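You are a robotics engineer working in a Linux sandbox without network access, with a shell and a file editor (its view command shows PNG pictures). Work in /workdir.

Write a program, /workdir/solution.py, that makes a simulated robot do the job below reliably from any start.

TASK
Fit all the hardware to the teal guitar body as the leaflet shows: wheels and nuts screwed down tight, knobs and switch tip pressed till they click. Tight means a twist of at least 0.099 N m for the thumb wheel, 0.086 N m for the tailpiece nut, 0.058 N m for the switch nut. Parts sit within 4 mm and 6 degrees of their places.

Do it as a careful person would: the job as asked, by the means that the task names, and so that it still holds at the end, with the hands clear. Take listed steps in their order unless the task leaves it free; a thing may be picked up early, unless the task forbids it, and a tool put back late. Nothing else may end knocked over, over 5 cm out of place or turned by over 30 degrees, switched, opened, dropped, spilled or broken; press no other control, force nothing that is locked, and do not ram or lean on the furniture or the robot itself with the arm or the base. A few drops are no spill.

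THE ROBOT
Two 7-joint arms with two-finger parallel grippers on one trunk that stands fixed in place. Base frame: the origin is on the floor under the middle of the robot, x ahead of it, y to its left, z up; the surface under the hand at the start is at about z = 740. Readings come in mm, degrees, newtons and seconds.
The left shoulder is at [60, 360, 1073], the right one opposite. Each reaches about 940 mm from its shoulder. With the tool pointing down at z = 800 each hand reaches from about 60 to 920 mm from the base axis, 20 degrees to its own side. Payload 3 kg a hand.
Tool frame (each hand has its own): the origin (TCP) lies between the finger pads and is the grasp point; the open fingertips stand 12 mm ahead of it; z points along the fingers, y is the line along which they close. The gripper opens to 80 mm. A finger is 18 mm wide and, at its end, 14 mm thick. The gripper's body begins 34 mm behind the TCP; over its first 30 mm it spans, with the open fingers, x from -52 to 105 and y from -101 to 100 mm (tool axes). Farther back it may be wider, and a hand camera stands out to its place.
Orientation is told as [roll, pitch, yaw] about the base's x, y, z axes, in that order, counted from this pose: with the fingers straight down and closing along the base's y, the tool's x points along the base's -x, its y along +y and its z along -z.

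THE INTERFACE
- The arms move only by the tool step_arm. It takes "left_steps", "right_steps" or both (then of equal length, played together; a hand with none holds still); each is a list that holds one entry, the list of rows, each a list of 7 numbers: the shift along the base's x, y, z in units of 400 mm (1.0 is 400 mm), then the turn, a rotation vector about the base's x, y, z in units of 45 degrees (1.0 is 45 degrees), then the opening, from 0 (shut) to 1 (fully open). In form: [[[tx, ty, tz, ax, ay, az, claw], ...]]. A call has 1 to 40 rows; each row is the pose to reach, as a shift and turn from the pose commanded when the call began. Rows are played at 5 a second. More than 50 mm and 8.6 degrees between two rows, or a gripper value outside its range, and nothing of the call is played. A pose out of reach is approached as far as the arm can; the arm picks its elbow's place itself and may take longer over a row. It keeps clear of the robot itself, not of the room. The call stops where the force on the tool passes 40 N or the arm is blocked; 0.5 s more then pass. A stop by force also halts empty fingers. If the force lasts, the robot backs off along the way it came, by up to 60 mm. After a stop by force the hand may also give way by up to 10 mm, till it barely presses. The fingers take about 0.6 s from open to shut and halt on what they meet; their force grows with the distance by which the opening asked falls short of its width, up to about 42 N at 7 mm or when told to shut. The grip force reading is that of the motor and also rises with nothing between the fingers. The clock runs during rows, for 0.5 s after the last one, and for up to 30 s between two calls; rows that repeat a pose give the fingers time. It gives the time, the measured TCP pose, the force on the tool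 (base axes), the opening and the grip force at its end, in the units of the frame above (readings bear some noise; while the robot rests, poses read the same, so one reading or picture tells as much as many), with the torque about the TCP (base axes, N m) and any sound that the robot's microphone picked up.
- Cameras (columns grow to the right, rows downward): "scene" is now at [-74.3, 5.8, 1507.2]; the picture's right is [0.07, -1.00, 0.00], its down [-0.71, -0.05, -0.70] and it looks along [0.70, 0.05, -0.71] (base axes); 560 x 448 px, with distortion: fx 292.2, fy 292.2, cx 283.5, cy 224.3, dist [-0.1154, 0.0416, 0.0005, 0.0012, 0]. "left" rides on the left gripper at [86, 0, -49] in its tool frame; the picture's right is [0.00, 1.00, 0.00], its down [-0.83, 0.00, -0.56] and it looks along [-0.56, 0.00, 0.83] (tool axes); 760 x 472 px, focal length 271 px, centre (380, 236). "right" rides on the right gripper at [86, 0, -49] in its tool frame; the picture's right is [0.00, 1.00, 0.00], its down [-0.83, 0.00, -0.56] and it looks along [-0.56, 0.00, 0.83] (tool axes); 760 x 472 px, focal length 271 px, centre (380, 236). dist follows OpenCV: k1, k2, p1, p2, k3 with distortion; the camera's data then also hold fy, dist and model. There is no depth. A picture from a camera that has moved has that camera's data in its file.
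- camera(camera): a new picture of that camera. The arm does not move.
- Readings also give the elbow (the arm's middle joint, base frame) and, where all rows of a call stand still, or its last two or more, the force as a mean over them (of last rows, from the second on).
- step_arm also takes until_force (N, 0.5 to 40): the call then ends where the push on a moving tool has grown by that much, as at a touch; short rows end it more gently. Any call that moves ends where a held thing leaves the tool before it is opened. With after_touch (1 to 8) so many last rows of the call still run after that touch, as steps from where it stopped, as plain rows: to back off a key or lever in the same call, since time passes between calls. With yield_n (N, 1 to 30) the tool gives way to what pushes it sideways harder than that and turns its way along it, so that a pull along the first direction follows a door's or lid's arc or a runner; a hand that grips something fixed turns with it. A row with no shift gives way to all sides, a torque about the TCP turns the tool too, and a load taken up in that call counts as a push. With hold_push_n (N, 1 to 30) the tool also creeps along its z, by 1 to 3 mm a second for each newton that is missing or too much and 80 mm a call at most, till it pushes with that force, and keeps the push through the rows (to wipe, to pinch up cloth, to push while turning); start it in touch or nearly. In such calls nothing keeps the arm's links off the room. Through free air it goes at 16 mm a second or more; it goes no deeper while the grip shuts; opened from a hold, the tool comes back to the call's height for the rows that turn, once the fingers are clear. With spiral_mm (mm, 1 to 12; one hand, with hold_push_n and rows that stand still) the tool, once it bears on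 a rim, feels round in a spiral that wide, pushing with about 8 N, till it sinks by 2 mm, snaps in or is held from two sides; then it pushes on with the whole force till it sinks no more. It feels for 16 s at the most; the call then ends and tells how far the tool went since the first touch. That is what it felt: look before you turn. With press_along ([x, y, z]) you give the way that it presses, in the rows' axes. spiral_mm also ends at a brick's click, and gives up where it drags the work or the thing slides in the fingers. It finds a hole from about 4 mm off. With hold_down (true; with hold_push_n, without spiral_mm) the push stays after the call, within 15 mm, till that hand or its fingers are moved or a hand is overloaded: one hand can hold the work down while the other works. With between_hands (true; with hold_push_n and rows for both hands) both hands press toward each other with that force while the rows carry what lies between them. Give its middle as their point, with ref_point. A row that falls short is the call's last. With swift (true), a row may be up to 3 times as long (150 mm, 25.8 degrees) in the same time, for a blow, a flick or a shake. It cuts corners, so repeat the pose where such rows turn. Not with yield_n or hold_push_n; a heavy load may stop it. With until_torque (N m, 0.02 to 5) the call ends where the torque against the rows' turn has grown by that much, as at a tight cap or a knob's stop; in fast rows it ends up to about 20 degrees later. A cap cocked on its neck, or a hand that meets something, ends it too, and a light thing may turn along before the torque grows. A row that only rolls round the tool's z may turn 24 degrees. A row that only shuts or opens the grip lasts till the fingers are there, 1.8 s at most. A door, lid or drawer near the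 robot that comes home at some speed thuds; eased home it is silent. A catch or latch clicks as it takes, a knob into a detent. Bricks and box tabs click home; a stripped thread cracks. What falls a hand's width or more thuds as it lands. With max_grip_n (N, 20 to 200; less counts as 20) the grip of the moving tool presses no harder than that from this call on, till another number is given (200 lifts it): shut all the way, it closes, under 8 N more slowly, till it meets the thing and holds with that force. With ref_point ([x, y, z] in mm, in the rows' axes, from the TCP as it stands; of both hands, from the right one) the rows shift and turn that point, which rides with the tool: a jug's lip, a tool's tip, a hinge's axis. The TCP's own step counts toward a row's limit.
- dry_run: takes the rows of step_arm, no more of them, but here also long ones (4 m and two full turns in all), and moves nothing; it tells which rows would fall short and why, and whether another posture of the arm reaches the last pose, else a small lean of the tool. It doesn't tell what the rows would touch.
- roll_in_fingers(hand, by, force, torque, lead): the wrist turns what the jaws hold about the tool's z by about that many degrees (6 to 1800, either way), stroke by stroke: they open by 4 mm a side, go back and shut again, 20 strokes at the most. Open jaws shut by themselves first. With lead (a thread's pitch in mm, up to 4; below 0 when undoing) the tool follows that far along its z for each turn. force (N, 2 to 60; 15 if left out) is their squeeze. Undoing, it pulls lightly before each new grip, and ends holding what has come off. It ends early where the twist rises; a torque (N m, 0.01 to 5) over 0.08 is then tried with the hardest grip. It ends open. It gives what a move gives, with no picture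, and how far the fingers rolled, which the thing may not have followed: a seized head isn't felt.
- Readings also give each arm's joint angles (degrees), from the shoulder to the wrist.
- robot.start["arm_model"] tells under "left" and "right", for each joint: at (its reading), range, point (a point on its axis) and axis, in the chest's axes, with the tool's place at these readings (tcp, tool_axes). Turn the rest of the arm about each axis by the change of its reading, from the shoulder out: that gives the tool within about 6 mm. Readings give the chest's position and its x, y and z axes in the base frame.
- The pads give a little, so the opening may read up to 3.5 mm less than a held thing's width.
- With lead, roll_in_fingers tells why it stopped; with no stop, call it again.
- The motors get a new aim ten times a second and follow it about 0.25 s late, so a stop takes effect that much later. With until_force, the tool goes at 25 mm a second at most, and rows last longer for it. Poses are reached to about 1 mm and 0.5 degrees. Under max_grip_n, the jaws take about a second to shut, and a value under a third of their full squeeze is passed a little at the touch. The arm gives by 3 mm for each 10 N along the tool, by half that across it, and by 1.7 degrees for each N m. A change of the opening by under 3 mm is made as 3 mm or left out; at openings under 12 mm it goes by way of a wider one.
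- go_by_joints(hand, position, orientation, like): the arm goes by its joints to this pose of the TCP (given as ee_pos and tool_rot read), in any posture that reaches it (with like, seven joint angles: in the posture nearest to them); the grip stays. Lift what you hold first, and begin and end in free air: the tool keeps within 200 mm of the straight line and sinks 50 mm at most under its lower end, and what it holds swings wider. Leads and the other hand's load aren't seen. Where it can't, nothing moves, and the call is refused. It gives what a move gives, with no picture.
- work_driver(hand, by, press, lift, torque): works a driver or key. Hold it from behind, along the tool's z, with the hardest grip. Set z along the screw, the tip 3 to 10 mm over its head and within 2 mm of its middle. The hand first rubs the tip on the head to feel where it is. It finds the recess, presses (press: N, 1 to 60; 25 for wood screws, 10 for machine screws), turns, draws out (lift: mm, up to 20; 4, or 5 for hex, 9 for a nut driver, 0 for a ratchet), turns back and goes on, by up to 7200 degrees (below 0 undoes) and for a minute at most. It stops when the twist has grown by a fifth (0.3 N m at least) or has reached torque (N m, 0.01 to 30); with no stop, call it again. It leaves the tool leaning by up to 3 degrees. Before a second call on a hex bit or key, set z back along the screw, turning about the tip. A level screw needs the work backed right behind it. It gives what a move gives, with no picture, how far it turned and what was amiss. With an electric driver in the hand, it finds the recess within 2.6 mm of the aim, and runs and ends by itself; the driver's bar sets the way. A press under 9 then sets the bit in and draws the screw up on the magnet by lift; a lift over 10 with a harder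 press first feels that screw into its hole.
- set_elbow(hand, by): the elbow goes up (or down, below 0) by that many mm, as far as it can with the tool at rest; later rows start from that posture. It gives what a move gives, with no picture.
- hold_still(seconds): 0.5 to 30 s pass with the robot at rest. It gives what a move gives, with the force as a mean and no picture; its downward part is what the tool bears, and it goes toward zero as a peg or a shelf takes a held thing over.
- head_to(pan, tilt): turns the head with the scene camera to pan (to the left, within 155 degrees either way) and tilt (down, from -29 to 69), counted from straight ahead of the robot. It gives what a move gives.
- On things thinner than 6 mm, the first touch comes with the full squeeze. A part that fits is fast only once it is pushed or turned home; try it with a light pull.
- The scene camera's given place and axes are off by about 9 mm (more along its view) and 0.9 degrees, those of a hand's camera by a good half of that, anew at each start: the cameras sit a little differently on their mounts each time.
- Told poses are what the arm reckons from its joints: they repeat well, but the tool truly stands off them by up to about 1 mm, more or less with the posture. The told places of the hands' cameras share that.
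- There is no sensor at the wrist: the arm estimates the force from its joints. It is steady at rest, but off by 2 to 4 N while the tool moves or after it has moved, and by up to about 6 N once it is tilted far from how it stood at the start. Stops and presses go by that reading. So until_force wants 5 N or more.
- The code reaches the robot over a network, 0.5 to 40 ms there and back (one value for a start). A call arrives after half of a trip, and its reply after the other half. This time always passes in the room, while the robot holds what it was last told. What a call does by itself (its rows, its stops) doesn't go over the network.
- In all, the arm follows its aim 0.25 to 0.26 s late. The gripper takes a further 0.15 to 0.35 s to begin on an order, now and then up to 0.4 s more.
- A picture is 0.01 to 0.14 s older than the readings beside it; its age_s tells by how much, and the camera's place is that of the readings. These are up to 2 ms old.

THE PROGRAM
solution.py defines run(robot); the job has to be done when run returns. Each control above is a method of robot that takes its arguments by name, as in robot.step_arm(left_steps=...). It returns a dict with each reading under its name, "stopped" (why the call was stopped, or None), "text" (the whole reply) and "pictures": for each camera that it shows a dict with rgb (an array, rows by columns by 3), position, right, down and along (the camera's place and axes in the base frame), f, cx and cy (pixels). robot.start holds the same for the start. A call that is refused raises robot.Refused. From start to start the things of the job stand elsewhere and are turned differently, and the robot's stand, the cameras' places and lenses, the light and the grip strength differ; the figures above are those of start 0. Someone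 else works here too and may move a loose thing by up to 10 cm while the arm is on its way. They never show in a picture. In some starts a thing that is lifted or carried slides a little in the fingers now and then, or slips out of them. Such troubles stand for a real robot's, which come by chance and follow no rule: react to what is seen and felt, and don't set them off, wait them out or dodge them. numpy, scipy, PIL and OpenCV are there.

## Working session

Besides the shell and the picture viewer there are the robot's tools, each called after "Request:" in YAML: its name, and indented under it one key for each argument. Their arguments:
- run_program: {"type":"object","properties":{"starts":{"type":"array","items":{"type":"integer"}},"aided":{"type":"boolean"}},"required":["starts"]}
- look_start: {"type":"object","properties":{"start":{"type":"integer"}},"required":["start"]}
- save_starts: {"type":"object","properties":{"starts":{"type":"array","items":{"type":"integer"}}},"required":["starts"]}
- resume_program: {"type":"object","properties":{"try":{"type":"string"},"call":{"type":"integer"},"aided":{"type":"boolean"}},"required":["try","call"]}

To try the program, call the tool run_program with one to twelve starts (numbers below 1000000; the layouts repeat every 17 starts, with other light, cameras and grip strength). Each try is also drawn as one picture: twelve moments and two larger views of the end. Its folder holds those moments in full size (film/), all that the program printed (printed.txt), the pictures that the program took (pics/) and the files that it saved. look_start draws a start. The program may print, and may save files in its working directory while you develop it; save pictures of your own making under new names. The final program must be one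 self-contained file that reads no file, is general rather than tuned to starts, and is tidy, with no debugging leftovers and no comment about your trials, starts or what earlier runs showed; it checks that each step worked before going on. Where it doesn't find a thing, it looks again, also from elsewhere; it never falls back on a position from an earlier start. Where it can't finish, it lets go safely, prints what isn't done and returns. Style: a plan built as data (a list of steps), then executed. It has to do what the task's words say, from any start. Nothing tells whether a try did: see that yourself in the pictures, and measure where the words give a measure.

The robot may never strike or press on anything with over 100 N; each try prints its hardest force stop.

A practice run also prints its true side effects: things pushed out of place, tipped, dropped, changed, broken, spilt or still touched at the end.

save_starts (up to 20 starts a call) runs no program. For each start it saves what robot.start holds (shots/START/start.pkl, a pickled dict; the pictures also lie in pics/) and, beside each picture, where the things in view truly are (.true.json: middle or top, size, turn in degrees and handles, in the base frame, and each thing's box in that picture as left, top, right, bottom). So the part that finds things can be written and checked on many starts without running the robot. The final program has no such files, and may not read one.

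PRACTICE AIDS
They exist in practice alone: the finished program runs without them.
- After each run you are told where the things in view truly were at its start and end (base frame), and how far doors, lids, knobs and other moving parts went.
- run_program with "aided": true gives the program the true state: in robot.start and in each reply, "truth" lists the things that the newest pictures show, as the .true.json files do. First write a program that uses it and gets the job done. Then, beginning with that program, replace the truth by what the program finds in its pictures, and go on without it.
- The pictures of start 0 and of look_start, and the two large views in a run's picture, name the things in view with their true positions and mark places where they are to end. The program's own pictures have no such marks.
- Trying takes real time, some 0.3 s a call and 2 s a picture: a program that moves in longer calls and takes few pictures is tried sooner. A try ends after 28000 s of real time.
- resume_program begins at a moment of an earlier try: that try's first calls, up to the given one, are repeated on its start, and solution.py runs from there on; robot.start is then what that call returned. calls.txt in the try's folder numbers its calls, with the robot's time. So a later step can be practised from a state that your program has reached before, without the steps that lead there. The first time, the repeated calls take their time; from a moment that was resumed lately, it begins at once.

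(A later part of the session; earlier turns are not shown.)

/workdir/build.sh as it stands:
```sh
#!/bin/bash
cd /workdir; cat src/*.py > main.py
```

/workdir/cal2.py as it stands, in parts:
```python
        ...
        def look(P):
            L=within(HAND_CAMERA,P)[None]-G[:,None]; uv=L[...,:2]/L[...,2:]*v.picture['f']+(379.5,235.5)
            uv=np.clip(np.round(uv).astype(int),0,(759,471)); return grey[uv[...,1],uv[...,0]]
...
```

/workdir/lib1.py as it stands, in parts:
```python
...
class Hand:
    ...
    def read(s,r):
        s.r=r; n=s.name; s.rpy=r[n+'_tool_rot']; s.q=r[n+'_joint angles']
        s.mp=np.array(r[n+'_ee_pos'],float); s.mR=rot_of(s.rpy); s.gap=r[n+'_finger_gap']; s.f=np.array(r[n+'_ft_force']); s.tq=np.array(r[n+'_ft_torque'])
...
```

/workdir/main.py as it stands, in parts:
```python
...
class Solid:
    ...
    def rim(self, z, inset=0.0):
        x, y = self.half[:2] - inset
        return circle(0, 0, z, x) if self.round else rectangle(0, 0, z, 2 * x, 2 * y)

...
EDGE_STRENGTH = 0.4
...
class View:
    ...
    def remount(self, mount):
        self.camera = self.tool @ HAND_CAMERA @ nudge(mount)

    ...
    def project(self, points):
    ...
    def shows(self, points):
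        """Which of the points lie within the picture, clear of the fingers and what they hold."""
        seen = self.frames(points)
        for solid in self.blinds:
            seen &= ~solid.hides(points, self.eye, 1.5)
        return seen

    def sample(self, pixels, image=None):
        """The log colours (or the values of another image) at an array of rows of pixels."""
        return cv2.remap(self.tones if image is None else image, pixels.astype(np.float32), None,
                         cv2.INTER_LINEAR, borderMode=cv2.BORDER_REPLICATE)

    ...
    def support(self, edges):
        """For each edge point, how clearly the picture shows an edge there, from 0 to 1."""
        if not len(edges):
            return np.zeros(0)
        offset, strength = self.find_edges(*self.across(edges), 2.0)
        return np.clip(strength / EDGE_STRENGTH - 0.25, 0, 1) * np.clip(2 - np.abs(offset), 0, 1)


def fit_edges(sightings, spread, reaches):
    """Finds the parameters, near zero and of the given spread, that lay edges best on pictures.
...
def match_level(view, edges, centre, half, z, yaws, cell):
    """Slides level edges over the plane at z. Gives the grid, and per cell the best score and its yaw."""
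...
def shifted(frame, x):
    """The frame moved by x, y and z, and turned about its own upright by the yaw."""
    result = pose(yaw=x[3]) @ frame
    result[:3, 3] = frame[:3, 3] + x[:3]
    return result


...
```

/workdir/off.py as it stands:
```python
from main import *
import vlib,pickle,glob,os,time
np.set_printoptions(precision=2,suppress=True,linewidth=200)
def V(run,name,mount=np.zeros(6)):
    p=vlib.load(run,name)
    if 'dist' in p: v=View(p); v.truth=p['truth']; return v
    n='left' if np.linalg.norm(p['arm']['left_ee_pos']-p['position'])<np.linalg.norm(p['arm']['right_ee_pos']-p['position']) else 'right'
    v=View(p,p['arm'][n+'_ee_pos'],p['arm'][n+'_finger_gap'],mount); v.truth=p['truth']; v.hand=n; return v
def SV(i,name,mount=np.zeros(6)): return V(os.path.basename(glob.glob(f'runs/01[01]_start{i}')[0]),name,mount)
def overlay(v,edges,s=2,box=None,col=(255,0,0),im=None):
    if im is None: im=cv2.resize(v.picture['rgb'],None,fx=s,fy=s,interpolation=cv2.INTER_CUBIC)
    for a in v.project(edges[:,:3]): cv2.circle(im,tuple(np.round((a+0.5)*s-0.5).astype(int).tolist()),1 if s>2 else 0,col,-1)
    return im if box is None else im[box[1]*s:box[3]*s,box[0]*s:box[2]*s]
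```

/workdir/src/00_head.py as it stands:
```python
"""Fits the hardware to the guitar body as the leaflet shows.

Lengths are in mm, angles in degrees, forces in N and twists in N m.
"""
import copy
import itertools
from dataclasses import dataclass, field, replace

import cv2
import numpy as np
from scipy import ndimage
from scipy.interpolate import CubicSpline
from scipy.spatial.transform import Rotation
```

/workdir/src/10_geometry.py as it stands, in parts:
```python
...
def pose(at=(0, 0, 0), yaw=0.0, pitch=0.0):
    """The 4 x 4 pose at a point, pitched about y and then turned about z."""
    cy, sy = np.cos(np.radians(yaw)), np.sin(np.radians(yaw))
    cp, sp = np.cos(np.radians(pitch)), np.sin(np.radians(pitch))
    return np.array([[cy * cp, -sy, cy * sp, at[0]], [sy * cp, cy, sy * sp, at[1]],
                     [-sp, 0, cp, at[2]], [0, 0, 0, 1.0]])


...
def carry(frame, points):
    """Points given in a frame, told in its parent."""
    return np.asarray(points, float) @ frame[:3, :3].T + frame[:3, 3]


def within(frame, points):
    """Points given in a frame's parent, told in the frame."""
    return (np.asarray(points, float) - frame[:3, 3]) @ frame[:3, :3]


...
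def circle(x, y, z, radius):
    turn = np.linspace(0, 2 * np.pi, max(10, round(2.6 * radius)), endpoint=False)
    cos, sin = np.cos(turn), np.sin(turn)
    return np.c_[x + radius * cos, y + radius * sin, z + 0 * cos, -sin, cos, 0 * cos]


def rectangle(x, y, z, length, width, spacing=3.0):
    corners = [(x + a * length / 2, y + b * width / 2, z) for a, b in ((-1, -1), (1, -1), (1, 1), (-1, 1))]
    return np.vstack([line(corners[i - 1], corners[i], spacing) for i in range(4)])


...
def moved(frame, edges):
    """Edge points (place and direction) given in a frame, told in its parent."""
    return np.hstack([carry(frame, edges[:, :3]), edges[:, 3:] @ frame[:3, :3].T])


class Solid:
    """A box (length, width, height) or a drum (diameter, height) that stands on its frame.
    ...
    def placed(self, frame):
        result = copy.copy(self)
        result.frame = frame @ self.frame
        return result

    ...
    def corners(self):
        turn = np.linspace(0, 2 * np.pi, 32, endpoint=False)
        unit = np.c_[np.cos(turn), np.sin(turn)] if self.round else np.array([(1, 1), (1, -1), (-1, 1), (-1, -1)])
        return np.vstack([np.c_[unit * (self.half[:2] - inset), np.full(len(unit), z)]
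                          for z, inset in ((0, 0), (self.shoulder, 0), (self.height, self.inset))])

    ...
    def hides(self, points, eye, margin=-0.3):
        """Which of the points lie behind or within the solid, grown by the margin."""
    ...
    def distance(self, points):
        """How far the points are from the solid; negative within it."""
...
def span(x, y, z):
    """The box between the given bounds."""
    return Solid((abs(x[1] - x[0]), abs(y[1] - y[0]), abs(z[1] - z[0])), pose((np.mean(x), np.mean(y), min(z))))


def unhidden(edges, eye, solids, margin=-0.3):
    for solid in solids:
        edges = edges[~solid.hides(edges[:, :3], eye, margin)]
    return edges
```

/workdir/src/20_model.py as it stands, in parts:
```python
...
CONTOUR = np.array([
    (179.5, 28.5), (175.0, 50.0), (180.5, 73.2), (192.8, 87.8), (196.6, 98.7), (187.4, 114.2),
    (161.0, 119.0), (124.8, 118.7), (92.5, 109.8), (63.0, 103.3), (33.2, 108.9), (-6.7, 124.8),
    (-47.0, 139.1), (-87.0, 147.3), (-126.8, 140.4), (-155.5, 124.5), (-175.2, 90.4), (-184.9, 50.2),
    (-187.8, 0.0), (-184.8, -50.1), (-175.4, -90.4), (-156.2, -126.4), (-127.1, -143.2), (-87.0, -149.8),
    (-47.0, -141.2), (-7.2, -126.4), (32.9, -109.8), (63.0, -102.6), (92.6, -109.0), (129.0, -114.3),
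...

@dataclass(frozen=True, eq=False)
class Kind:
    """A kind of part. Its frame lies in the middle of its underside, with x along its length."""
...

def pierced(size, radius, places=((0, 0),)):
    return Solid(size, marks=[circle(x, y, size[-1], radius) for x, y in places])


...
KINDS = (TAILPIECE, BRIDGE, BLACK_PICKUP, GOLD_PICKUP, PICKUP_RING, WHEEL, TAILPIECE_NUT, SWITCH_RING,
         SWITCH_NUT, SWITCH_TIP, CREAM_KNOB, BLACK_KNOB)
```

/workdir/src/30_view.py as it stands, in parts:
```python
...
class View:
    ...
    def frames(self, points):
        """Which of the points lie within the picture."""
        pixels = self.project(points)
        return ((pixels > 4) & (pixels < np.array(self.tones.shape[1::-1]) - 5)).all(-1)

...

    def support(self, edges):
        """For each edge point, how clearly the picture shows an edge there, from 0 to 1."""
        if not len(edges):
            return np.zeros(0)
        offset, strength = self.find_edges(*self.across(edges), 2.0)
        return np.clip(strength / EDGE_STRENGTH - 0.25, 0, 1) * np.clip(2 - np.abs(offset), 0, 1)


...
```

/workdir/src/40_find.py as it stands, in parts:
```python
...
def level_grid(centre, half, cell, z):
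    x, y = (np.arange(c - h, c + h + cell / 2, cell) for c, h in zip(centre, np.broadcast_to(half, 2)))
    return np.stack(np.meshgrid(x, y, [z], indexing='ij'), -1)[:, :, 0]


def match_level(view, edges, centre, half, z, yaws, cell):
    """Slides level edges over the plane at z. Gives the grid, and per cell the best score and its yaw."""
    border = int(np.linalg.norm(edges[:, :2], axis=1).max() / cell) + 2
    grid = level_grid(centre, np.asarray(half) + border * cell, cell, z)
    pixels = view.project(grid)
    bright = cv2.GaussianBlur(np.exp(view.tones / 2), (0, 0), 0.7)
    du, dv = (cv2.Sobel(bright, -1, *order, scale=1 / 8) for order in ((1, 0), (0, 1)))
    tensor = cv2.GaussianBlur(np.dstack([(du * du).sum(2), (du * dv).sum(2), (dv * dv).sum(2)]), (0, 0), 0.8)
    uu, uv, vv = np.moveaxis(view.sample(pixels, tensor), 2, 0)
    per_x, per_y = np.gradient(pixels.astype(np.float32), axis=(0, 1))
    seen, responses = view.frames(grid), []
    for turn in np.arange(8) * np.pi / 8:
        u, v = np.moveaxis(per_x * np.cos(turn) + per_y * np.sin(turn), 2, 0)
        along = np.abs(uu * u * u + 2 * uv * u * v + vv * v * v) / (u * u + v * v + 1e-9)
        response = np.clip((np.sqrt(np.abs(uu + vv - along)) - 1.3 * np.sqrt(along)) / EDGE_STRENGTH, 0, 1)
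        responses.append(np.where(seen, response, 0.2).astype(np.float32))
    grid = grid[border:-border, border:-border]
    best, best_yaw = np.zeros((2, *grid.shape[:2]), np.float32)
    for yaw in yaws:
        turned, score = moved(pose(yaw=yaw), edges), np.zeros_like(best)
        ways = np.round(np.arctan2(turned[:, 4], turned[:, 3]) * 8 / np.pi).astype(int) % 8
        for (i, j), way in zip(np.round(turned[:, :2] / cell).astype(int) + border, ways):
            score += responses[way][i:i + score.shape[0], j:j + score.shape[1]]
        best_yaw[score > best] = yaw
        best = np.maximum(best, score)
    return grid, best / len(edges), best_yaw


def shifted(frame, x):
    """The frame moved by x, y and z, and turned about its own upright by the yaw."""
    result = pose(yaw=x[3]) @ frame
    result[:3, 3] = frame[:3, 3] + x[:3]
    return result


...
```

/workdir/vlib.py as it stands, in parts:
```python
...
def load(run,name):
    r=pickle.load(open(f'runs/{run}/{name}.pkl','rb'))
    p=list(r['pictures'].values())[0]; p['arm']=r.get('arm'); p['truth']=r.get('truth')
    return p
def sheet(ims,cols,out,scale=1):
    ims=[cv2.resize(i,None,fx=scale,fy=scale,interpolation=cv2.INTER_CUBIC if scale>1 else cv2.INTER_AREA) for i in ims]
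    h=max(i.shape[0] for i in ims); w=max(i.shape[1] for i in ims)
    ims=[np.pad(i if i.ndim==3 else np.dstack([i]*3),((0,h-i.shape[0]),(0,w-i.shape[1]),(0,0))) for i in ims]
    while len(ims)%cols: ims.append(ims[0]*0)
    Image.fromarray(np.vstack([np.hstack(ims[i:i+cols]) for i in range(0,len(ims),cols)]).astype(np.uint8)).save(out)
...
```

```bash
cd /workdir; python - <<'E'
s=open('src/20_model.py').read()
a=s.index('def pierced'); b=s.index('KINDS =')
s=s[:a]+'''def pierced(size, radius, places=((0, 0),), **shape):
    return Solid(size, marks=[circle(x, y, size[-1], radius) for x, y in places], **shape)


POLES = list(itertools.product(np.linspace(-25, 25, 6), (-9, 9)))
PICKUP = Solid((69.3, 37.3, 30), shoulder=29, inset=0.8)
KNOB = Solid((24.5, 16), shoulder=7, inset=1.1)
TAILPIECE = Kind('tailpiece', pierced((103.7, 17.8, 11.8), 4.75, ((-41, 0), (41, 0))), 'gold', 1)
BRIDGE = Kind('bridge', pierced((91.7, 14, 9.5), 3.2, ((-37, 0), (37, 0))), 'gold', 1)
BLACK_PICKUP = Kind('black pickup', pierced((69.3, 37.3, 30), 2.4, POLES, shoulder=29, inset=0.8), 'black', 1)
GOLD_PICKUP = Kind('gold pickup', PICKUP, 'gold', 1)
PICKUP_RING = Kind('pickup ring', Solid((89.3, 49.3, 8), marks=[rectangle(0, 0, 8, 72, 40)]), 'cream', 2)
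WHEEL = Kind('thumb wheel', pierced((21.6, 8), 2.8), 'gold', 2)
TAILPIECE_NUT = Kind('tailpiece nut', pierced((21.6, 10.7), 4.3), 'black', 2)
SWITCH_RING = Kind('switch ring', pierced((36, 2), 6.55), 'cream', 1, pose((0, 0, 18)))
SWITCH_NUT = Kind('switch nut', pierced((20, 8), 6.2), 'chrome', 1)
SWITCH_TIP = Kind('switch tip', Solid((12, 18), shoulder=14.5, inset=2, marks_below=[circle(0, 0, 0, 2.1)]),
                  'orange', 1, pose((-9, 0, 6), pitch=90))
CREAM_KNOB = Kind('cream knob', KNOB, 'cream', 2)
BLACK_KNOB = Kind('black knob', KNOB, 'black', 2)
'''+s[b:]
open('src/20_model.py','w').write(s)
E
cat > src/45_parts.py <<'E'
@dataclass
class Part:
    kind: Kind
    frame: np.ndarray
    score: float = 1.0

    @property
    def solid(self):
        return self.kind.solid.placed(self.frame)

    @property
    def middle(self):
        return carry(self.frame, (0, 0, self.kind.solid.height / 2))

    def edges(self, view, screens=()):
        """The outline, creases and marks that the view would show of it."""
        return [unhidden(edges[view.shows(edges[:, :3])], view.eye, screens, 1.0)
                for edges in self.solid.edges(view.eye)]


def refine(part, views, screens=(), reaches=(4, 3, 2, 1.5)):
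    """The part, slid and turned on its support till its edges fit the views."""
    centre = pose(part.middle)

    def place(x):
        return shifted(centre, x) @ np.linalg.inv(centre) @ part.frame

    def sightings(x):
        for view in views:
            edges = np.vstack(Part(part.kind, place(x)).edges(view, screens))
            yield view, moved(np.linalg.inv(place(x)), edges), place
    return Part(part.kind, place(fit_edges(sightings, (3, 3, 0.2, 6 if part.kind.turns else 0.01), reaches)))


def tints(part, view):
    """The lightness, warmth and redness of a part's top and of its sides, against what lies round it."""
    solid = part.solid
    sides = moved(solid.frame, solid.rim(0.4 * solid.height, 0.2))
    sides = sides[~solid.hides(sides[:, :3], view.eye, -0.5)]
    around = moved(solid.frame, solid.rim(0, -9))
    around = around[~solid.hides(around[:, :3], view.eye, 3)]
    top = moved(solid.frame, solid.rim(solid.height, solid.inset + 2))
    top, sides, around = (np.median(view.sample(view.project(edges[None, :, :3]))[0], axis=0)
                          for edges in (top, sides if len(sides) else top, around))
    return (np.array([top, sides]) - around) @ np.array([[1 / 3, 1, 1], [1 / 3, 0, -1], [1 / 3, -1, 0]])


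E
./build.sh
cat >> off.py <<'E'
NAMES={'guitar bridge':BRIDGE,**{k.name:k for k in KINDS}}
M=pickle.load(open('mounts.pkl','rb'))
def survey(i,names=('AL','AR','BL','BR')): return [SV(i,n,M[i,n[-1]][0]) for n in names]
def true_parts(i):
    T={(t['name'],tuple(t['centre'])):t for t in SV(i,'S').truth}
    for v in survey(i):
        for t in v.truth:
            if not any(k[0]==t['name'] and np.linalg.norm(np.subtract(k[1],t['centre']))<3 for k in T): T[t['name'],tuple(t['centre'])]=t
    return [Part(NAMES[t['name']],pose((*t['centre'][:2],740),t['yaw']+90)@NAMES[t['name']].rest) for t in T.values() if t['name'] in NAMES]
E
cat > t4.py <<'E'
from off import *
F={}
for i in vlib.STARTS:
    Vs=survey(i,('AL','AR','BL','BR')); b=M[i,'R'][1]
    scr=[span((-180,170),(-120,115),(-42,0)).placed(b)]
    P=true_parts(i)
    print(i,len(P),[(p.kind.name,int(np.hypot(p.frame[0,3]-60,abs(p.frame[1,3])-360))) for p in P if not 280<np.hypot(p.frame[0,3]-60,abs(p.frame[1,3])-360)<770])
    for p in P:
        if p.kind is SWITCH_TIP: continue
        for v in Vs:
            c=p.solid.corners(); c=carry(p.frame,c)
            if not v.shows(c).all() or scr[0].hides(c,v.eye,20).any(): continue
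            q=refine(p,[v]); e=q.edges(v); t=tints(q,v)
            F.setdefault(p.kind.name,[]).append(np.r_[t.ravel(),[v.support(a).mean() if len(a) else np.nan for a in e],np.linalg.norm(q.frame[:2,3]-p.frame[:2,3]),np.linalg.norm(v.eye-q.middle)])
for k,f in F.items():
    f=np.array(f); print(k,len(f)); print(np.nanpercentile(f,[0,10,50,90,100],axis=0))
E
python t4.py 2>/dev/null
```

```text
0 15 [('black pickup', 869), ('bridge', 785)]
1 15 [('bridge', 785), ('tailpiece', 869), ('cream knob', 848)]
2 15 []
3 15 []
4 15 []
5 15 [('gold pickup', 271), ('cream knob', 236)]
6 15 [('black pickup', 264), ('cream knob', 275)]
7 15 []
8 15 [('black pickup', 259)]
9 15 []
10 15 []
11 17 [('switch tip', 771)]
12 15 [('bridge', 777), ('tailpiece', 781)]
13 15 [('cream knob', 233)]
15 15 [('bridge', 801), ('tailpiece', 802)]
16 15 [('tailpiece nut', 255)]
gold pickup 18
[[ -0.27   0.02  -0.01  -0.29   0.01   0.01   0.71   0.32    nan   0.09 278.29]
 [ -0.03   0.12   0.01  -0.28   0.21   0.1    0.83   0.66    nan   0.35 311.15]
 [  0.1    0.53   0.18  -0.17   0.38   0.15   0.91   0.95    nan   0.8  336.32]
 [  0.58   0.56   0.18   0.07   0.46   0.17   0.99   1.      nan   1.05 369.05]
 [  0.73   0.59   0.19   0.45   0.49   0.18   0.99   1.      nan   1.63 507.16]]
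pickup ring 39
[[  0.13  -0.06  -0.04  -0.57  -0.08  -0.03   0.65   0.52   0.81   0.13 269.29]
 [  0.29  -0.01  -0.03  -0.24   0.08   0.01   0.78   0.96   0.98   0.28 287.61]
 [  0.38   0.11   0.02   0.05   0.15   0.05   0.95   1.     1.     0.77 349.56]
 [  0.44   0.2    0.06   0.25   0.2    0.06   1.     1.     1.     1.45 387.53]
 [  0.5    0.22   0.06   0.4    0.24   0.08   1.     1.     1.     3.02 688.26]]
black pickup 17
[[ -0.95  -0.04  -0.01  -1.16  -0.03  -0.02   0.74   0.5    0.99   0.09 309.3 ]
 [ -0.88   0.01   0.02  -1.11  -0.02  -0.01   0.87   0.64   1.     0.23 312.03]
 [ -0.7    0.04   0.03  -0.69   0.01   0.01   0.99   0.86   1.     0.76 330.17]
 [ -0.49   0.06   0.04  -0.37   0.05   0.02   1.     0.98   1.     1.07 365.1 ]
 [ -0.43   0.09   0.05  -0.29   0.05   0.03   1.     1.     1.     1.12 508.35]]
bridge 22
[[ -0.43  -0.1   -0.05  -0.77   0.15   0.05   0.76   0.83   0.72   0.2  291.99]
 [ -0.04  -0.04  -0.02  -0.57   0.35   0.12   0.93   1.     0.97   0.28 311.73]
 [  0.15   0.41   0.14  -0.42   0.44   0.16   0.97   1.     1.     0.94 357.01]
 [  0.5    0.48   0.16  -0.32   0.49   0.17   1.     1.     1.     1.39 479.49]
 [  0.56   0.51   0.19   0.15   0.6    0.21   1.     1.     1.     1.69 664.31]]
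tailpiece 26
[[ -0.25  -0.14  -0.06  -0.63   0.26   0.09   0.64   0.97   0.89   0.15 282.44]
 [ -0.02  -0.02  -0.05  -0.54   0.32   0.11   0.7    1.     0.95   0.36 289.15]
 [  0.32   0.44   0.14  -0.35   0.43   0.15   0.94   1.     1.     0.76 334.37]
 [  0.55   0.52   0.17  -0.07   0.48   0.16   1.     1.     1.     1.62 472.73]
 [  0.93   0.56   0.2    0.13   0.52   0.17   1.     1.     1.     2.4  668.47]]
switch ring 17
[[  0.55   0.04  -0.     0.34   0.08   0.03   1.     1.     1.     0.23 262.87]
 [  0.57   0.05   0.02   0.38   0.11   0.06   1.     1.     1.     0.36 305.75]
 [  0.62   0.11   0.04   0.5    0.18   0.07   1.     1.     1.     0.63 330.06]
 [  0.72   0.15   0.05   0.61   0.21   0.09   1.     1.     1.     1.26 341.08]
 [  0.78   0.17   0.06   0.62   0.28   0.09   1.     1.     1.     1.35 350.62]]
thumb wheel 37
[[ -0.23   0.39   0.11  -0.64   0.3    0.11   0.79   1.     0.93   0.06 278.56]
 [  0.13   0.42   0.13  -0.49   0.33   0.12   0.83   1.     0.98   0.43 312.48]
 [  0.33   0.47   0.16  -0.24   0.42   0.15   0.94   1.     1.     0.78 341.66]
 [  0.53   0.52   0.19   0.17   0.5    0.17   1.     1.     1.     1.24 414.68]
 [  0.67   0.56   0.2    0.27   0.57   0.2    1.     1.     1.     1.66 465.74]]
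tailpiece nut 44
[[ -1.23  -0.04  -0.01  -1.59  -0.03  -0.03   0.83   0.53   0.63   0.02 273.53]
 [ -1.17  -0.02  -0.    -1.22  -0.02  -0.01   0.96   0.77   0.75   0.29 279.06]
 [ -1.03   0.01   0.02  -0.8    0.01   0.02   1.     0.87   0.99   0.64 337.41]
 [ -0.9    0.05   0.04  -0.58   0.05   0.04   1.     1.     1.     1.22 376.92]
 [ -0.77   0.07   0.06  -0.35   0.14   0.07   1.     1.     1.     1.62 463.08]]
cream knob 40
[[  0.47   0.16   0.03  -0.29   0.08   0.     0.85   0.59    nan   0.06 276.32]
 [  0.49   0.19   0.05  -0.08   0.13   0.03   0.92   0.73    nan   0.32 292.96]
 [  0.52   0.2    0.06   0.17   0.18   0.05   1.     0.92    nan   0.84 337.92]
 [  0.59   0.23   0.07   0.3    0.21   0.07   1.     1.      nan   1.54 395.1 ]
 [  0.8    0.26   0.09   0.57   0.25   0.09   1.     1.      nan   1.8  465.06]]
black knob 45
[[ -0.99  -0.05  -0.03  -1.07  -0.07  -0.04   0.83   0.67    nan   0.18 273.24]
 [ -0.89  -0.02  -0.01  -0.97  -0.03  -0.02   0.9    0.75    nan   0.35 287.7 ]
 [ -0.68   0.02   0.02  -0.65  -0.01   0.     0.99   0.9     nan   0.77 338.26]
 [ -0.53   0.05   0.04  -0.52   0.03   0.01   1.     0.94    nan   1.41 405.66]
 [ -0.45   0.1    0.06  -0.42   0.09   0.02   1.     0.98    nan   2.02 480.77]]
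switch nut 2
[[  0.24   0.03   0.01  -0.29   0.1    0.04   0.85   1.     1.     0.39 283.54]
 [  0.27   0.04   0.01  -0.24   0.11   0.04   0.86   1.     1.     0.44 292.44]
 [  0.4    0.09   0.03  -0.01   0.11   0.05   0.9    1.     1.     0.63 328.07]
 [  0.54   0.13   0.06   0.22   0.11   0.06   0.95   1.     1.     0.83 363.7 ]
 [  0.57   0.14   0.06   0.27   0.11   0.06   0.96   1.     1.     0.87 372.61]]
```

```bash
cd /workdir; python - <<'E'
s=open('src/45_parts.py').read()
a=s.index('def tints')
s=s[:a]+'''def colour_match(part, view):
    """How well the part's top and sides, against what lies round it, have its colour; from 0 to 1."""
    solid = part.solid
    sides = moved(solid.frame, solid.rim(0.4 * solid.height, 0.2))
    sides = sides[~solid.hides(sides[:, :3], view.eye, -0.5)]
    around = moved(solid.frame, solid.rim(0, -9))
    around = around[~solid.hides(around[:, :3], view.eye, 3)]
    top = moved(solid.frame, solid.rim(solid.height, solid.inset + 2))
    top, sides, around = (np.median(view.sample(view.project(edges[None, :, :3]))[0], axis=0) if len(edges) else None
                          for edges in (top, sides, around))
    red, green, blue = (np.array([top, top if sides is None else sides]) - (0 if around is None else around)).T
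    light = (red + green + blue) / 3
    tints = {'top': light[0], 'darkest': light.min(), 'warmth': (red - blue).max(), 'redness': (red - green).max()}
    return max(np.prod([np.clip(min(tints[tint] - low, high - tints[tint]) / 0.15 + 1, 0, 1)
                        for tint, (low, high) in look.items()]) for look in COLOURS[part.kind.colour])


def appraise(part, views, screens=()):
    """How surely the views show this part there, from 0 to 1. Near views count most."""
    scores, weights = [0.0], [1e-9]
    for view in views:
        outline, creases, marks = part.edges(view, screens)
        share = len(outline) / len(part.solid.edges(view.eye)[0])
        if share > 0.5:
            groups = [(view.support(edges, 0.7).mean(), weight)
                      for edges, weight in ((outline, 3), (creases, 1), (marks, 2)) if len(edges) > 3]
            scores.append(np.average([g[0] for g in groups], weights=[g[1] for g in groups]) * colour_match(part, view))
            weights.append((300 * share / np.linalg.norm(view.eye - part.middle)) ** 3)
    return float(np.average(scores, weights=weights))


def propose(view, kind, centre, half, base):
    """Poses on the level `base` at which the view may show such a part."""
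    solid = kind.solid
    if kind.turns == 360:
        edges, height = rectangle(0, 0, 0, solid.height, solid.size[0]), solid.half[0]
    else:
        edges = np.vstack([solid.rim(0, solid.inset), *solid.marks[:2]])
        height = solid.height + kind.rest[2, 3]
    cell, yaws = (1.0, range(0, kind.turns // 2 or 1, 15)) if solid.round else (2.0, range(0, 180, 4))
    grid, score, yaw = match_level(view, edges[::1 + len(edges) // 60], centre, half, base + height, yaws, cell)
    peaks = np.argwhere((score == ndimage.maximum_filter(score, 11)) & (score > 0.4))
    for i, j in sorted(peaks, key=lambda peak: -score[tuple(peak)]):
        for flip in range(0, kind.turns or 1, 180):
            yield Part(kind, pose((*grid[i, j, :2], base), yaw[i, j] + flip) @ kind.rest)


def find_parts(views, kinds, centre, half, base, allowed, screens=()):
    """The parts of these kinds that the views show, best first, each at a place of its own."""
    found = []
    for kind, view in itertools.product(kinds, views):
        likely = (part for part in propose(view, kind, centre, half, base)
                  if allowed(part.middle) and view.shows(part.middle[None])[0] and colour_match(part, view) > 0.3)
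        for part in itertools.islice(likely, 8):
            part = refine(refine(part, [view], screens, (3, 2)), views, screens, (2, 1.5))
            part.score = appraise(part, views, screens)
            found.append(part)
    chosen = []
    for part in sorted(found, key=lambda part: -part.score):
        if part.score > 0.35 and not any(overlap(part, other) for other in chosen):
            chosen.append(part)
    return chosen


def overlap(a, b):
    """Whether two parts would take up the same room, seen from above."""
    return any(p.solid.distance(np.r_[q.middle[:2], p.middle[2]][None])[0] < 0.7 * q.kind.solid.half[1]
               for p, q in ((a, b), (b, a)))


'''
open('src/45_parts.py','w').write(s)
s=open('src/30_view.py').read()
s=s.replace('''    def support(self, edges):''','''    def support(self, edges, slack=1.3):''').replace("* np.clip(2 - np.abs(offset), 0, 1)","* np.exp(-0.5 * (offset / slack) ** 2)")
open('src/30_view.py','w').write(s)
s=open('src/20_model.py').read()
s=s.replace('''@dataclass(frozen=True''','''# The ways a colour may look, as bounds on log ratios to the surroundings. Gold tops may glare white.
COLOURS = {
    'black': [{'darkest': (-9, -0.45), 'warmth': (-9, 0.15)}],
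    'gold': [{'warmth': (0.3, 9), 'redness': (-9, 0.25)}, {'top': (0.25, 9), 'warmth': (-9, 0.05)}],
    'cream': [{'top': (0.2, 9), 'warmth': (-9, 0.27)}],
    'chrome': [{'top': (-0.45, 9), 'warmth': (-9, 0.17)}],
    'orange': [{'redness': (0.38, 9)}]}


@dataclass(frozen=True''')
open('src/20_model.py','w').write(s)
E
./build.sh
cat > t5.py <<'E'
from off import *
import sys
SMALL=[k for k in KINDS if k.solid.round]; BIG=[k for k in KINDS if not k.solid.round]
for i in map(int,sys.argv[1:]):
    t0=time.time(); b=M[i,'R'][1]; P=true_parts(i); gx,gy=b[:2,3]
    scr=[span((-180,170),(-120,115),(-42,0)).placed(b)]
    poly=CONTOUR.astype(np.float32)
    allowed=lambda p: cv2.pointPolygonTest(poly,tuple(within(b,p)[:2]),True)<-5 and not (p[0]>gx+190 and gy-280<p[1]<gy+60)
    F=find_parts(survey(i,('AL','BL')),BIG,(gx+95,gy+380),(300,330),740,allowed,scr)+find_parts(survey(i,('AR','BR')),SMALL,(gx+95,gy-230),(300,330),740,allowed,scr)
    msg=[]; lo=1
    for p in P:
        m=[f for f in F if np.linalg.norm(f.middle-p.middle)<6]
        if not m: msg.append(f'MISS {p.kind.name} {p.middle[:2]}')
        elif m[0].kind is not p.kind: msg.append(f'WRONG {p.kind.name}->{m[0].kind.name} {m[0].score:.2f}')
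        elif m[0].score<0.7: msg.append(f'low {p.kind.name} {m[0].score:.2f}')
        F=[f for f in F if not any(f is a for a in m)]
    print(i,round(time.time()-t0),msg,[(f.kind.name,f.middle[:2].round().tolist(),round(f.score,2)) for f in F],flush=True)
E
export OMP_NUM_THREADS=1 OPENBLAS_NUM_THREADS=1; (python t5.py 0 1 2 3 4 5 6 7 > /tmp/a.txt 2>&1 & python t5.py 8 9 10 11 12 13 15 16 > /tmp/b.txt 2>&1; wait); cat /tmp/a.txt /tmp/b.txt
```

```text
0 13 ['low tailpiece 0.45', 'MISS cream knob [ 615. -177.]', 'MISS black knob [ 491. -362.]'] [('switch tip', [594.0, -228.0], 0.88), ('switch nut', [934.0, -290.0], 0.8), ('switch tip', [916.0, 170.0], 0.58)]
1 11 ['low black knob 0.51', 'WRONG black knob->tailpiece nut 0.42'] [('bridge', [1041.0, 647.0], 0.46), ('bridge', [1041.0, 716.0], 0.45), ('bridge', [1040.0, 777.0], 0.37), ('gold pickup', [894.0, 187.0], 0.35), ('switch tip', [641.0, -169.0], 0.86), ('switch nut', [516.0, -180.0], 0.73)]
2 11 ['low black knob 0.63'] [('pickup ring', [674.0, 60.0], 0.36), ('switch nut', [660.0, -414.0], 0.85), ('switch tip', [299.0, -329.0], 0.77)]
3 12 ['WRONG black knob->tailpiece nut 0.40'] [('bridge', [889.0, 686.0], 0.42), ('bridge', [890.0, 613.0], 0.37), ('switch nut', [777.0, -347.0], 0.84), ('switch tip', [634.0, -250.0], 0.71)]
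4 13 ['low pickup ring 0.66', 'low black pickup 0.64', 'low tailpiece 0.67', 'low tailpiece nut 0.67', 'low tailpiece nut 0.62', 'low black knob 0.68', 'low black knob 0.52'] [('switch nut', [652.0, -318.0], 0.65), ('switch tip', [500.0, -465.0], 0.65), ('switch tip', [881.0, -335.0], 0.43), ('switch tip', [735.0, -272.0], 0.4), ('switch tip', [875.0, -315.0], 0.38)]
5 8 ['low gold pickup 0.60', 'low tailpiece 0.68'] [('gold pickup', [704.0, 25.0], 0.4), ('switch nut', [389.0, -428.0], 0.82), ('switch tip', [568.0, -302.0], 0.76), ('switch tip', [653.0, -222.0], 0.45), ('tailpiece nut', [705.0, 40.0], 0.42), ('switch nut', [647.0, -25.0], 0.38)]
6 8 ['low gold pickup 0.65', 'low tailpiece nut 0.64', 'MISS tailpiece nut [ 268. -101.]', 'low black knob 0.65', 'MISS black knob [ 673. -420.]'] [('switch tip', [575.0, -332.0], 0.81), ('switch nut', [513.0, -455.0], 0.67), ('tailpiece nut', [273.0, -106.0], 0.4)]
7 11 ['MISS cream knob [ 505. -410.]', 'MISS cream knob [ 480. -471.]', 'low black knob 0.61', 'low black knob 0.68'] [('gold pickup', [758.0, 147.0], 0.45), ('bridge', [631.0, 640.0], 0.37), ('switch tip', [635.0, -250.0], 0.79), ('switch nut', [646.0, -382.0], 0.78), ('black knob', [758.0, 63.0], 0.36)]
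8 13 ['low gold pickup 0.64', 'low pickup ring 0.68', 'low tailpiece 0.56', 'low black knob 0.61', 'low black knob 0.68'] [('gold pickup', [282.0, 340.0], 0.39), ('switch nut', [447.0, -399.0], 0.82), ('switch tip', [555.0, -351.0], 0.8)]
9 10 ['low cream knob 0.68', 'MISS black knob [ 647. -405.]', 'WRONG black knob->tailpiece nut 0.40'] [('bridge', [571.0, 698.0], 0.39), ('tailpiece', [939.0, 346.0], 0.36), ('switch nut', [664.0, -270.0], 0.74), ('switch tip', [625.0, -477.0], 0.74), ('switch tip', [791.0, 91.0], 0.39)]
10 9 ['low gold pickup 0.56', 'low tailpiece 0.68', 'MISS thumb wheel [380. -32.]'] [('bridge', [942.0, 553.0], 0.41), ('switch nut', [705.0, -347.0], 0.83), ('switch tip', [602.0, -272.0], 0.75), ('switch nut', [745.0, -21.0], 0.4), ('cream knob', [745.0, -1.0], 0.37), ('switch nut', [918.0, -309.0], 0.36)]
11 15 ['MISS black knob [ 491. -301.]'] [('bridge', [1040.0, 768.0], 0.47), ('switch nut', [1042.0, -471.0], 0.38), ('cream knob', [855.0, -120.0], 0.37), ('switch nut', [856.0, 74.0], 0.37)]
12 13 ['MISS bridge [828. 236.]', 'MISS black knob [ 520. -424.]'] [('bridge', [821.0, 242.0], 0.46), ('bridge', [941.0, 650.0], 0.39), ('switch tip', [684.0, -413.0], 0.84), ('switch nut', [648.0, -291.0], 0.77), ('switch tip', [952.0, -289.0], 0.5), ('black knob', [764.0, -179.0], 0.45)]
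13 9 ['low gold pickup 0.62', 'low black pickup 0.65'] [('bridge', [472.0, 645.0], 0.41), ('tailpiece', [248.0, 24.0], 0.4), ('bridge', [840.0, 604.0], 0.39), ('switch nut', [657.0, -498.0], 0.87), ('switch tip', [399.0, -437.0], 0.77)]
15 9 ['low black pickup 0.65', 'low bridge 0.69', 'low tailpiece 0.69', 'MISS cream knob [ 581. -429.]'] [('bridge', [991.0, 649.0], 0.43), ('tailpiece', [991.0, 582.0], 0.36), ('switch nut', [648.0, -302.0], 0.81), ('switch tip', [501.0, -394.0], 0.75), ('switch tip', [792.0, 26.0], 0.41), ('black knob', [953.0, -561.0], 0.37), ('black knob', [811.0, -298.0], 0.37), ('switch tip', [803.0, -279.0], 0.37)]
16 11 ['low gold pickup 0.57', 'low pickup ring 0.57', 'MISS bridge [770. 138.]', 'MISS tailpiece nut [ 308. -297.]', 'MISS black knob [ 562. -475.]'] [('bridge', [891.0, 589.0], 0.39), ('switch tip', [555.0, -348.0], 0.9), ('switch nut', [702.0, -515.0], 0.85), ('switch tip', [394.0, -561.0], 0.39)]
```

```bash
cd /workdir; python - <<'E'
s=open('src/40_find.py').read()
a=s.index('def match_level'); b=s.index('def shifted')
s=s[:a]+'''def edge_responses(view, grid):
    """For each of eight directions, how clearly an edge runs that way at each point of a level grid."""
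    pixels = view.project(grid).astype(np.float32)
    uu, uv, vv = np.moveaxis(view.sample(pixels, view.structure), 2, 0)
    per_x, per_y = np.gradient(pixels, axis=(0, 1))
    seen, responses = view.frames(grid), []
    for turn in np.arange(8, dtype=np.float32) * np.pi / 8:
        u, v = np.moveaxis(per_x * np.cos(turn) + per_y * np.sin(turn), 2, 0)
        along = np.abs(uu * u * u + 2 * uv * u * v + vv * v * v) / (u * u + v * v + 1e-9)
        response = (np.sqrt(np.abs(uu + vv - along)) - 1.3 * np.sqrt(along)) / EDGE_STRENGTH
        responses.append(np.where(seen, np.clip(response, 0, 1), 0.2).astype(np.float32))
    return responses


def match_level(view, edges, centre, half, z, yaws, cell):
    """Slides level edges over the plane at z. Gives the grid, and per cell the best score and its yaw."""
    border = int(np.linalg.norm(edges[:, :2], axis=1).max() / cell) + 2
    grid = level_grid(centre, np.asarray(half) + border * cell, cell, z)
    responses = {height: edge_responses(view, grid + (0, 0, height)) for height in set(edges[:, 2])}
    grid = grid[border:-border, border:-border]
    best, best_yaw = np.zeros((2, *grid.shape[:2]), np.float32)
    for yaw in yaws:
        turned, score = moved(pose(yaw=yaw), edges), np.zeros_like(best)
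        ways = np.round(np.arctan2(turned[:, 4], turned[:, 3]) * 8 / np.pi).astype(int) % 8
        for (i, j), height, way in zip(np.round(turned[:, :2] / cell).astype(int) + border, edges[:, 2], ways):
            score += responses[height][way][i:i + score.shape[0], j:j + score.shape[1]]
        best_yaw[score > best] = yaw
        best = np.maximum(best, score)
    return grid, best / len(edges), best_yaw


'''+s[b:]
open('src/40_find.py','w').write(s)
s=open('src/30_view.py').read()
s=s.replace('''    @property
    def eye''','''    @functools.cached_property
    def structure(self):
        """The picture's structure tensor, which tells the strength and the direction of its edges."""
        bright = cv2.GaussianBlur(np.exp(self.tones / 2), (0, 0), 0.7)
        du, dv = (cv2.Sobel(bright, -1, *order, scale=1 / 8) for order in ((1, 0), (0, 1)))
        return cv2.GaussianBlur(np.dstack([(du * du).sum(2), (du * dv).sum(2), (dv * dv).sum(2)]), (0, 0), 0.8)

    @property
    def eye''')
open('src/30_view.py','w').write(s)
s=open('src/00_head.py').read().replace('import itertools','import functools\nimport itertools'); open('src/00_head.py','w').write(s)
s=open('src/45_parts.py').read()
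a=s.index('    if kind.turns == 360'); b=s.index('    for i, j in sorted(peaks')
s=s[:a]+'''    if kind.turns == 360:
        edges = rectangle(0, 0, solid.half[0], solid.height, solid.size[0])
    else:
        edges = moved(kind.rest, np.vstack([solid.rim(solid.height, solid.inset), solid.rim(0), *solid.marks[:2]]))
    cell, yaws = (1.25, range(0, kind.turns // 2 or 1, 15)) if solid.round else (2.0, range(0, 180, 3))
    grid, score, yaw = match_level(view, edges[::1 + len(edges) // 90], centre, half, base, yaws, cell)
    peaks = np.argwhere((score == ndimage.maximum_filter(score, 7)) & (score > 0.35))
'''+s[b:]
open('src/45_parts.py','w').write(s)
E
./build.sh; cat > par.sh <<'E'
export OMP_NUM_THREADS=1 OPENBLAS_NUM_THREADS=1; (python $1 0 1 2 3 4 5 6 7 > /tmp/a.txt 2>&1 & python $1 8 9 10 11 12 13 15 16 > /tmp/b.txt 2>&1; wait); cat /tmp/a.txt /tmp/b.txt
E
sed -i 's/m\[0\].score<0.7/m[0].score<0.6/; s/for f in F\],flush/for f in F if f.score>0.45],flush/' t5.py; bash par.sh t5.py
```

```text
0 13 ['low tailpiece 0.45'] [('switch tip', [594.0, -228.0], 0.89), ('switch nut', [934.0, -290.0], 0.8), ('switch tip', [917.0, 171.0], 0.56)]
1 11 [] [('bridge', [1051.0, 591.0], 0.47), ('switch tip', [641.0, -169.0], 0.86), ('switch nut', [516.0, -180.0], 0.74)]
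2 9 [] [('switch tip', [299.0, -328.0], 0.84), ('switch nut', [660.0, -414.0], 0.84)]
3 10 [] [('gold pickup', [734.0, 78.0], 0.45), ('switch nut', [777.0, -347.0], 0.84), ('switch tip', [634.0, -250.0], 0.69)]
4 10 ['low black knob 0.59'] [('switch nut', [652.0, -318.0], 0.65), ('switch tip', [500.0, -466.0], 0.57), ('switch tip', [730.0, -273.0], 0.46)]
5 7 ['low gold pickup 0.60', 'low tailpiece 0.54'] [('switch nut', [389.0, -428.0], 0.81), ('switch tip', [568.0, -302.0], 0.77)]
6 9 ['low gold pickup 0.59', 'MISS tailpiece nut [ 268. -101.]'] [('switch tip', [575.0, -332.0], 0.81), ('switch nut', [513.0, -455.0], 0.65)]
7 9 [] [('switch nut', [646.0, -383.0], 0.78), ('switch tip', [635.0, -250.0], 0.76)]
8 13 ['low tailpiece 0.50'] [('switch nut', [447.0, -399.0], 0.82), ('switch tip', [555.0, -351.0], 0.8)]
9 11 [] [('switch tip', [625.0, -477.0], 0.78), ('switch nut', [664.0, -269.0], 0.75)]
10 10 ['low gold pickup 0.53'] [('switch nut', [705.0, -347.0], 0.83), ('switch tip', [602.0, -272.0], 0.75)]
11 11 [] [('bridge', [1050.0, 709.0], 0.59)]
12 9 [] [('switch tip', [684.0, -413.0], 0.83), ('switch nut', [649.0, -291.0], 0.77), ('switch tip', [951.0, -289.0], 0.49)]
13 8 ['low gold pickup 0.58'] [('bridge', [841.0, 645.0], 0.47), ('switch nut', [657.0, -498.0], 0.87), ('switch tip', [399.0, -436.0], 0.72)]
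15 9 [] [('switch nut', [648.0, -301.0], 0.83), ('switch tip', [501.0, -393.0], 0.77)]
16 13 ['low gold pickup 0.60', 'low pickup ring 0.57', 'low bridge 0.54', 'WRONG tailpiece nut->black knob 0.43'] [('switch tip', [555.0, -348.0], 0.91), ('switch nut', [703.0, -515.0], 0.84)]
```

```bash
cd /workdir; cat > t6.py <<'E'
from off import *
ims=[]
for i,name in ((0,'tailpiece'),(5,'tailpiece'),(8,'tailpiece'),(10,'gold pickup'),(6,'gold pickup'),(13,'gold pickup'),(16,'bridge'),(16,'pickup ring'),(4,'black knob')):
  for p in true_parts(i):
    if p.kind.name!=name: continue
    Vs=survey(i,('AL','BL') if not p.kind.solid.round else ('AR','BR')); q=refine(p,Vs)
    if appraise(q,Vs)>0.65: continue
    for v in Vs:
        e=q.edges(v)
        if len(e[0])<10: continue
        print(i,name,[v.support(a,0.7).mean().round(2).item() for a in e if len(a)],round(colour_match(q,v),2))
        e=np.vstack(e); px=v.project(e[:,:3]); c=(px.min(0)+px.max(0))/2; w=int(np.ptp(px,axis=0).max()/2+8)
        k=300/(2*w); A=np.array([[k,0,150-k*c[0]],[0,k,110-k*c[1]]]); im=cv2.warpAffine(v.picture['rgb'],A,(300,220),flags=cv2.INTER_CUBIC)
        for a in px[::2]: cv2.circle(im,tuple(np.round(A@[*a,1]).astype(int).tolist()),1,(255,0,0),-1)
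        ims.append(im)
vlib.sheet(ims,5,'v/a.png')
E
python t6.py
```

```text
0 tailpiece [0.58, 0.93, 0.63] 0.95
8 tailpiece [0.65, 0.94, 0.37] 1.0
8 tailpiece [0.52, 0.76, 0.53] 1.0
10 gold pickup [0.57, 0.46] 1.0
6 gold pickup [0.64, 0.44] 1.0
13 gold pickup [0.69, 0.39] 1.0
16 pickup ring [0.52, 0.75, 0.82] 0.52
16 pickup ring [0.93, 0.69, 0.87] 1.0
4 black knob [0.62, 0.72] 1.0
4 black knob [0.59, 0.53] 1.0
```

View /workdir/v/a.png

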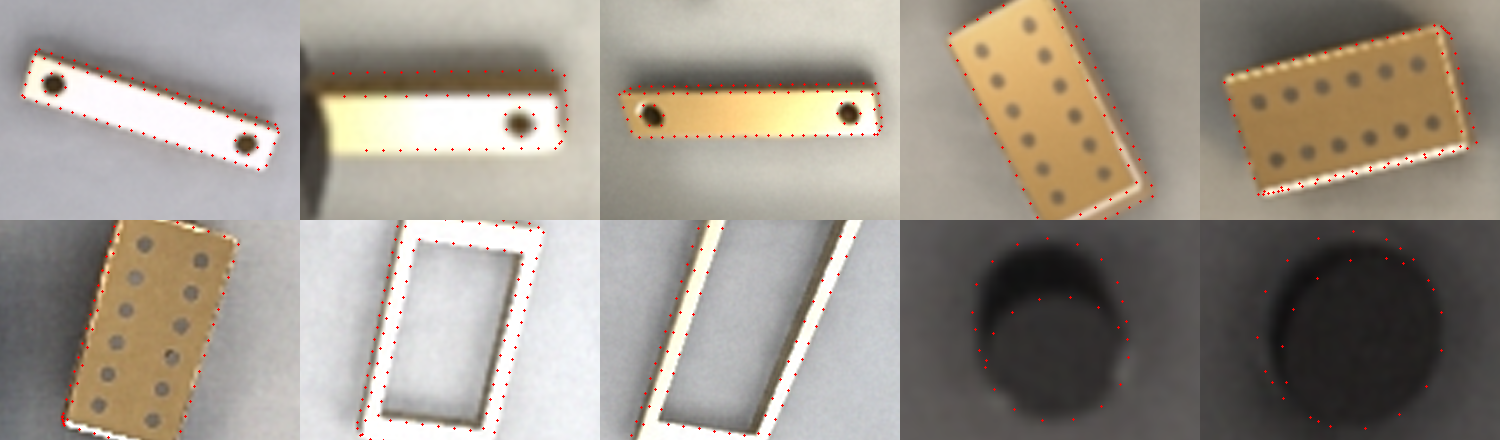

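```bash
cd /workdir
cat >> off.py <<'E'
def rayof(v,u,w): return v.camera[:3,:3]@[(u-379.5)/v.picture['f'],(w-235.5)/v.picture['f'],1]
def hitz(v,u,w,z): d=rayof(v,u,w); return v.eye+d*(z-v.eye[2])/d[2]
def tri(obs):
    A=0;b=0
    for v,u,w in obs:
        d=rayof(v,u,w); d/=np.linalg.norm(d); P=np.eye(3)-np.outer(d,d); A=A+P; b=b+P@v.eye
    return np.linalg.solve(A,b)
E
cat > t7.py <<'E'
from off import *
L=[V('004_start2',f'leaf{k}') for k in range(7)]
for v in L: v.remount(M[2,v.hand[0].upper()][0])
c=[tri([(L[0],187,115),(L[5],45,94)]),tri([(L[0],533,127),(L[5],677,115)]),tri([(L[0],209,347),(L[3],121,357),(L[1],243,358)]),tri([(L[3],600,355),(L[1],715,352)])]
print(np.array(c),np.linalg.norm(c[1]-c[0]),np.linalg.norm(c[2]-c[0]),np.linalg.norm(c[3]-c[1]),np.linalg.norm(c[3]-c[2]))
ex=(c[1]-c[0])/np.linalg.norm(c[1]-c[0]); ey=(c[2]+c[3]-c[0]-c[1]); ey/=np.linalg.norm(ey); print(ex,ey,np.degrees(np.arccos(ey[2])))
a=np.arange(230,-230,-0.5); b=np.arange(350,-20,-0.5); B,A=np.meshgrid(b,a,indexing='ij'); P=(c[0]+c[1])/2+A[...,None]*ex+B[...,None]*ey
im=L[0].sample(L[0].project(P),L[0].picture['rgb'])
for g in range(-200,201,50): im[::4,int((230-g)*2)]=(255,0,0)
for g in range(0,350,50): im[int((350-g)*2),::4]=(255,0,0)
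vlib.sheet([im],1,'v/a.png')
vlib.sheet([SV(i,n).picture['rgb'] for i in (2,12) for n in ('BL','C1R')],2,'v/b.png')
E
python t7.py
```

```text
[[ 629.2  -319.92  745.47]
 [ 647.4    96.64  747.24]
 [ 783.67 -331.77 1005.93]
 [ 798.34   91.89 1004.9 ]] 416.9616945197738 303.0494048658863 298.65084868894934 423.9160161976332
[0.04 1.   0.  ] [ 0.51 -0.03  0.86] 30.553995134117137
```

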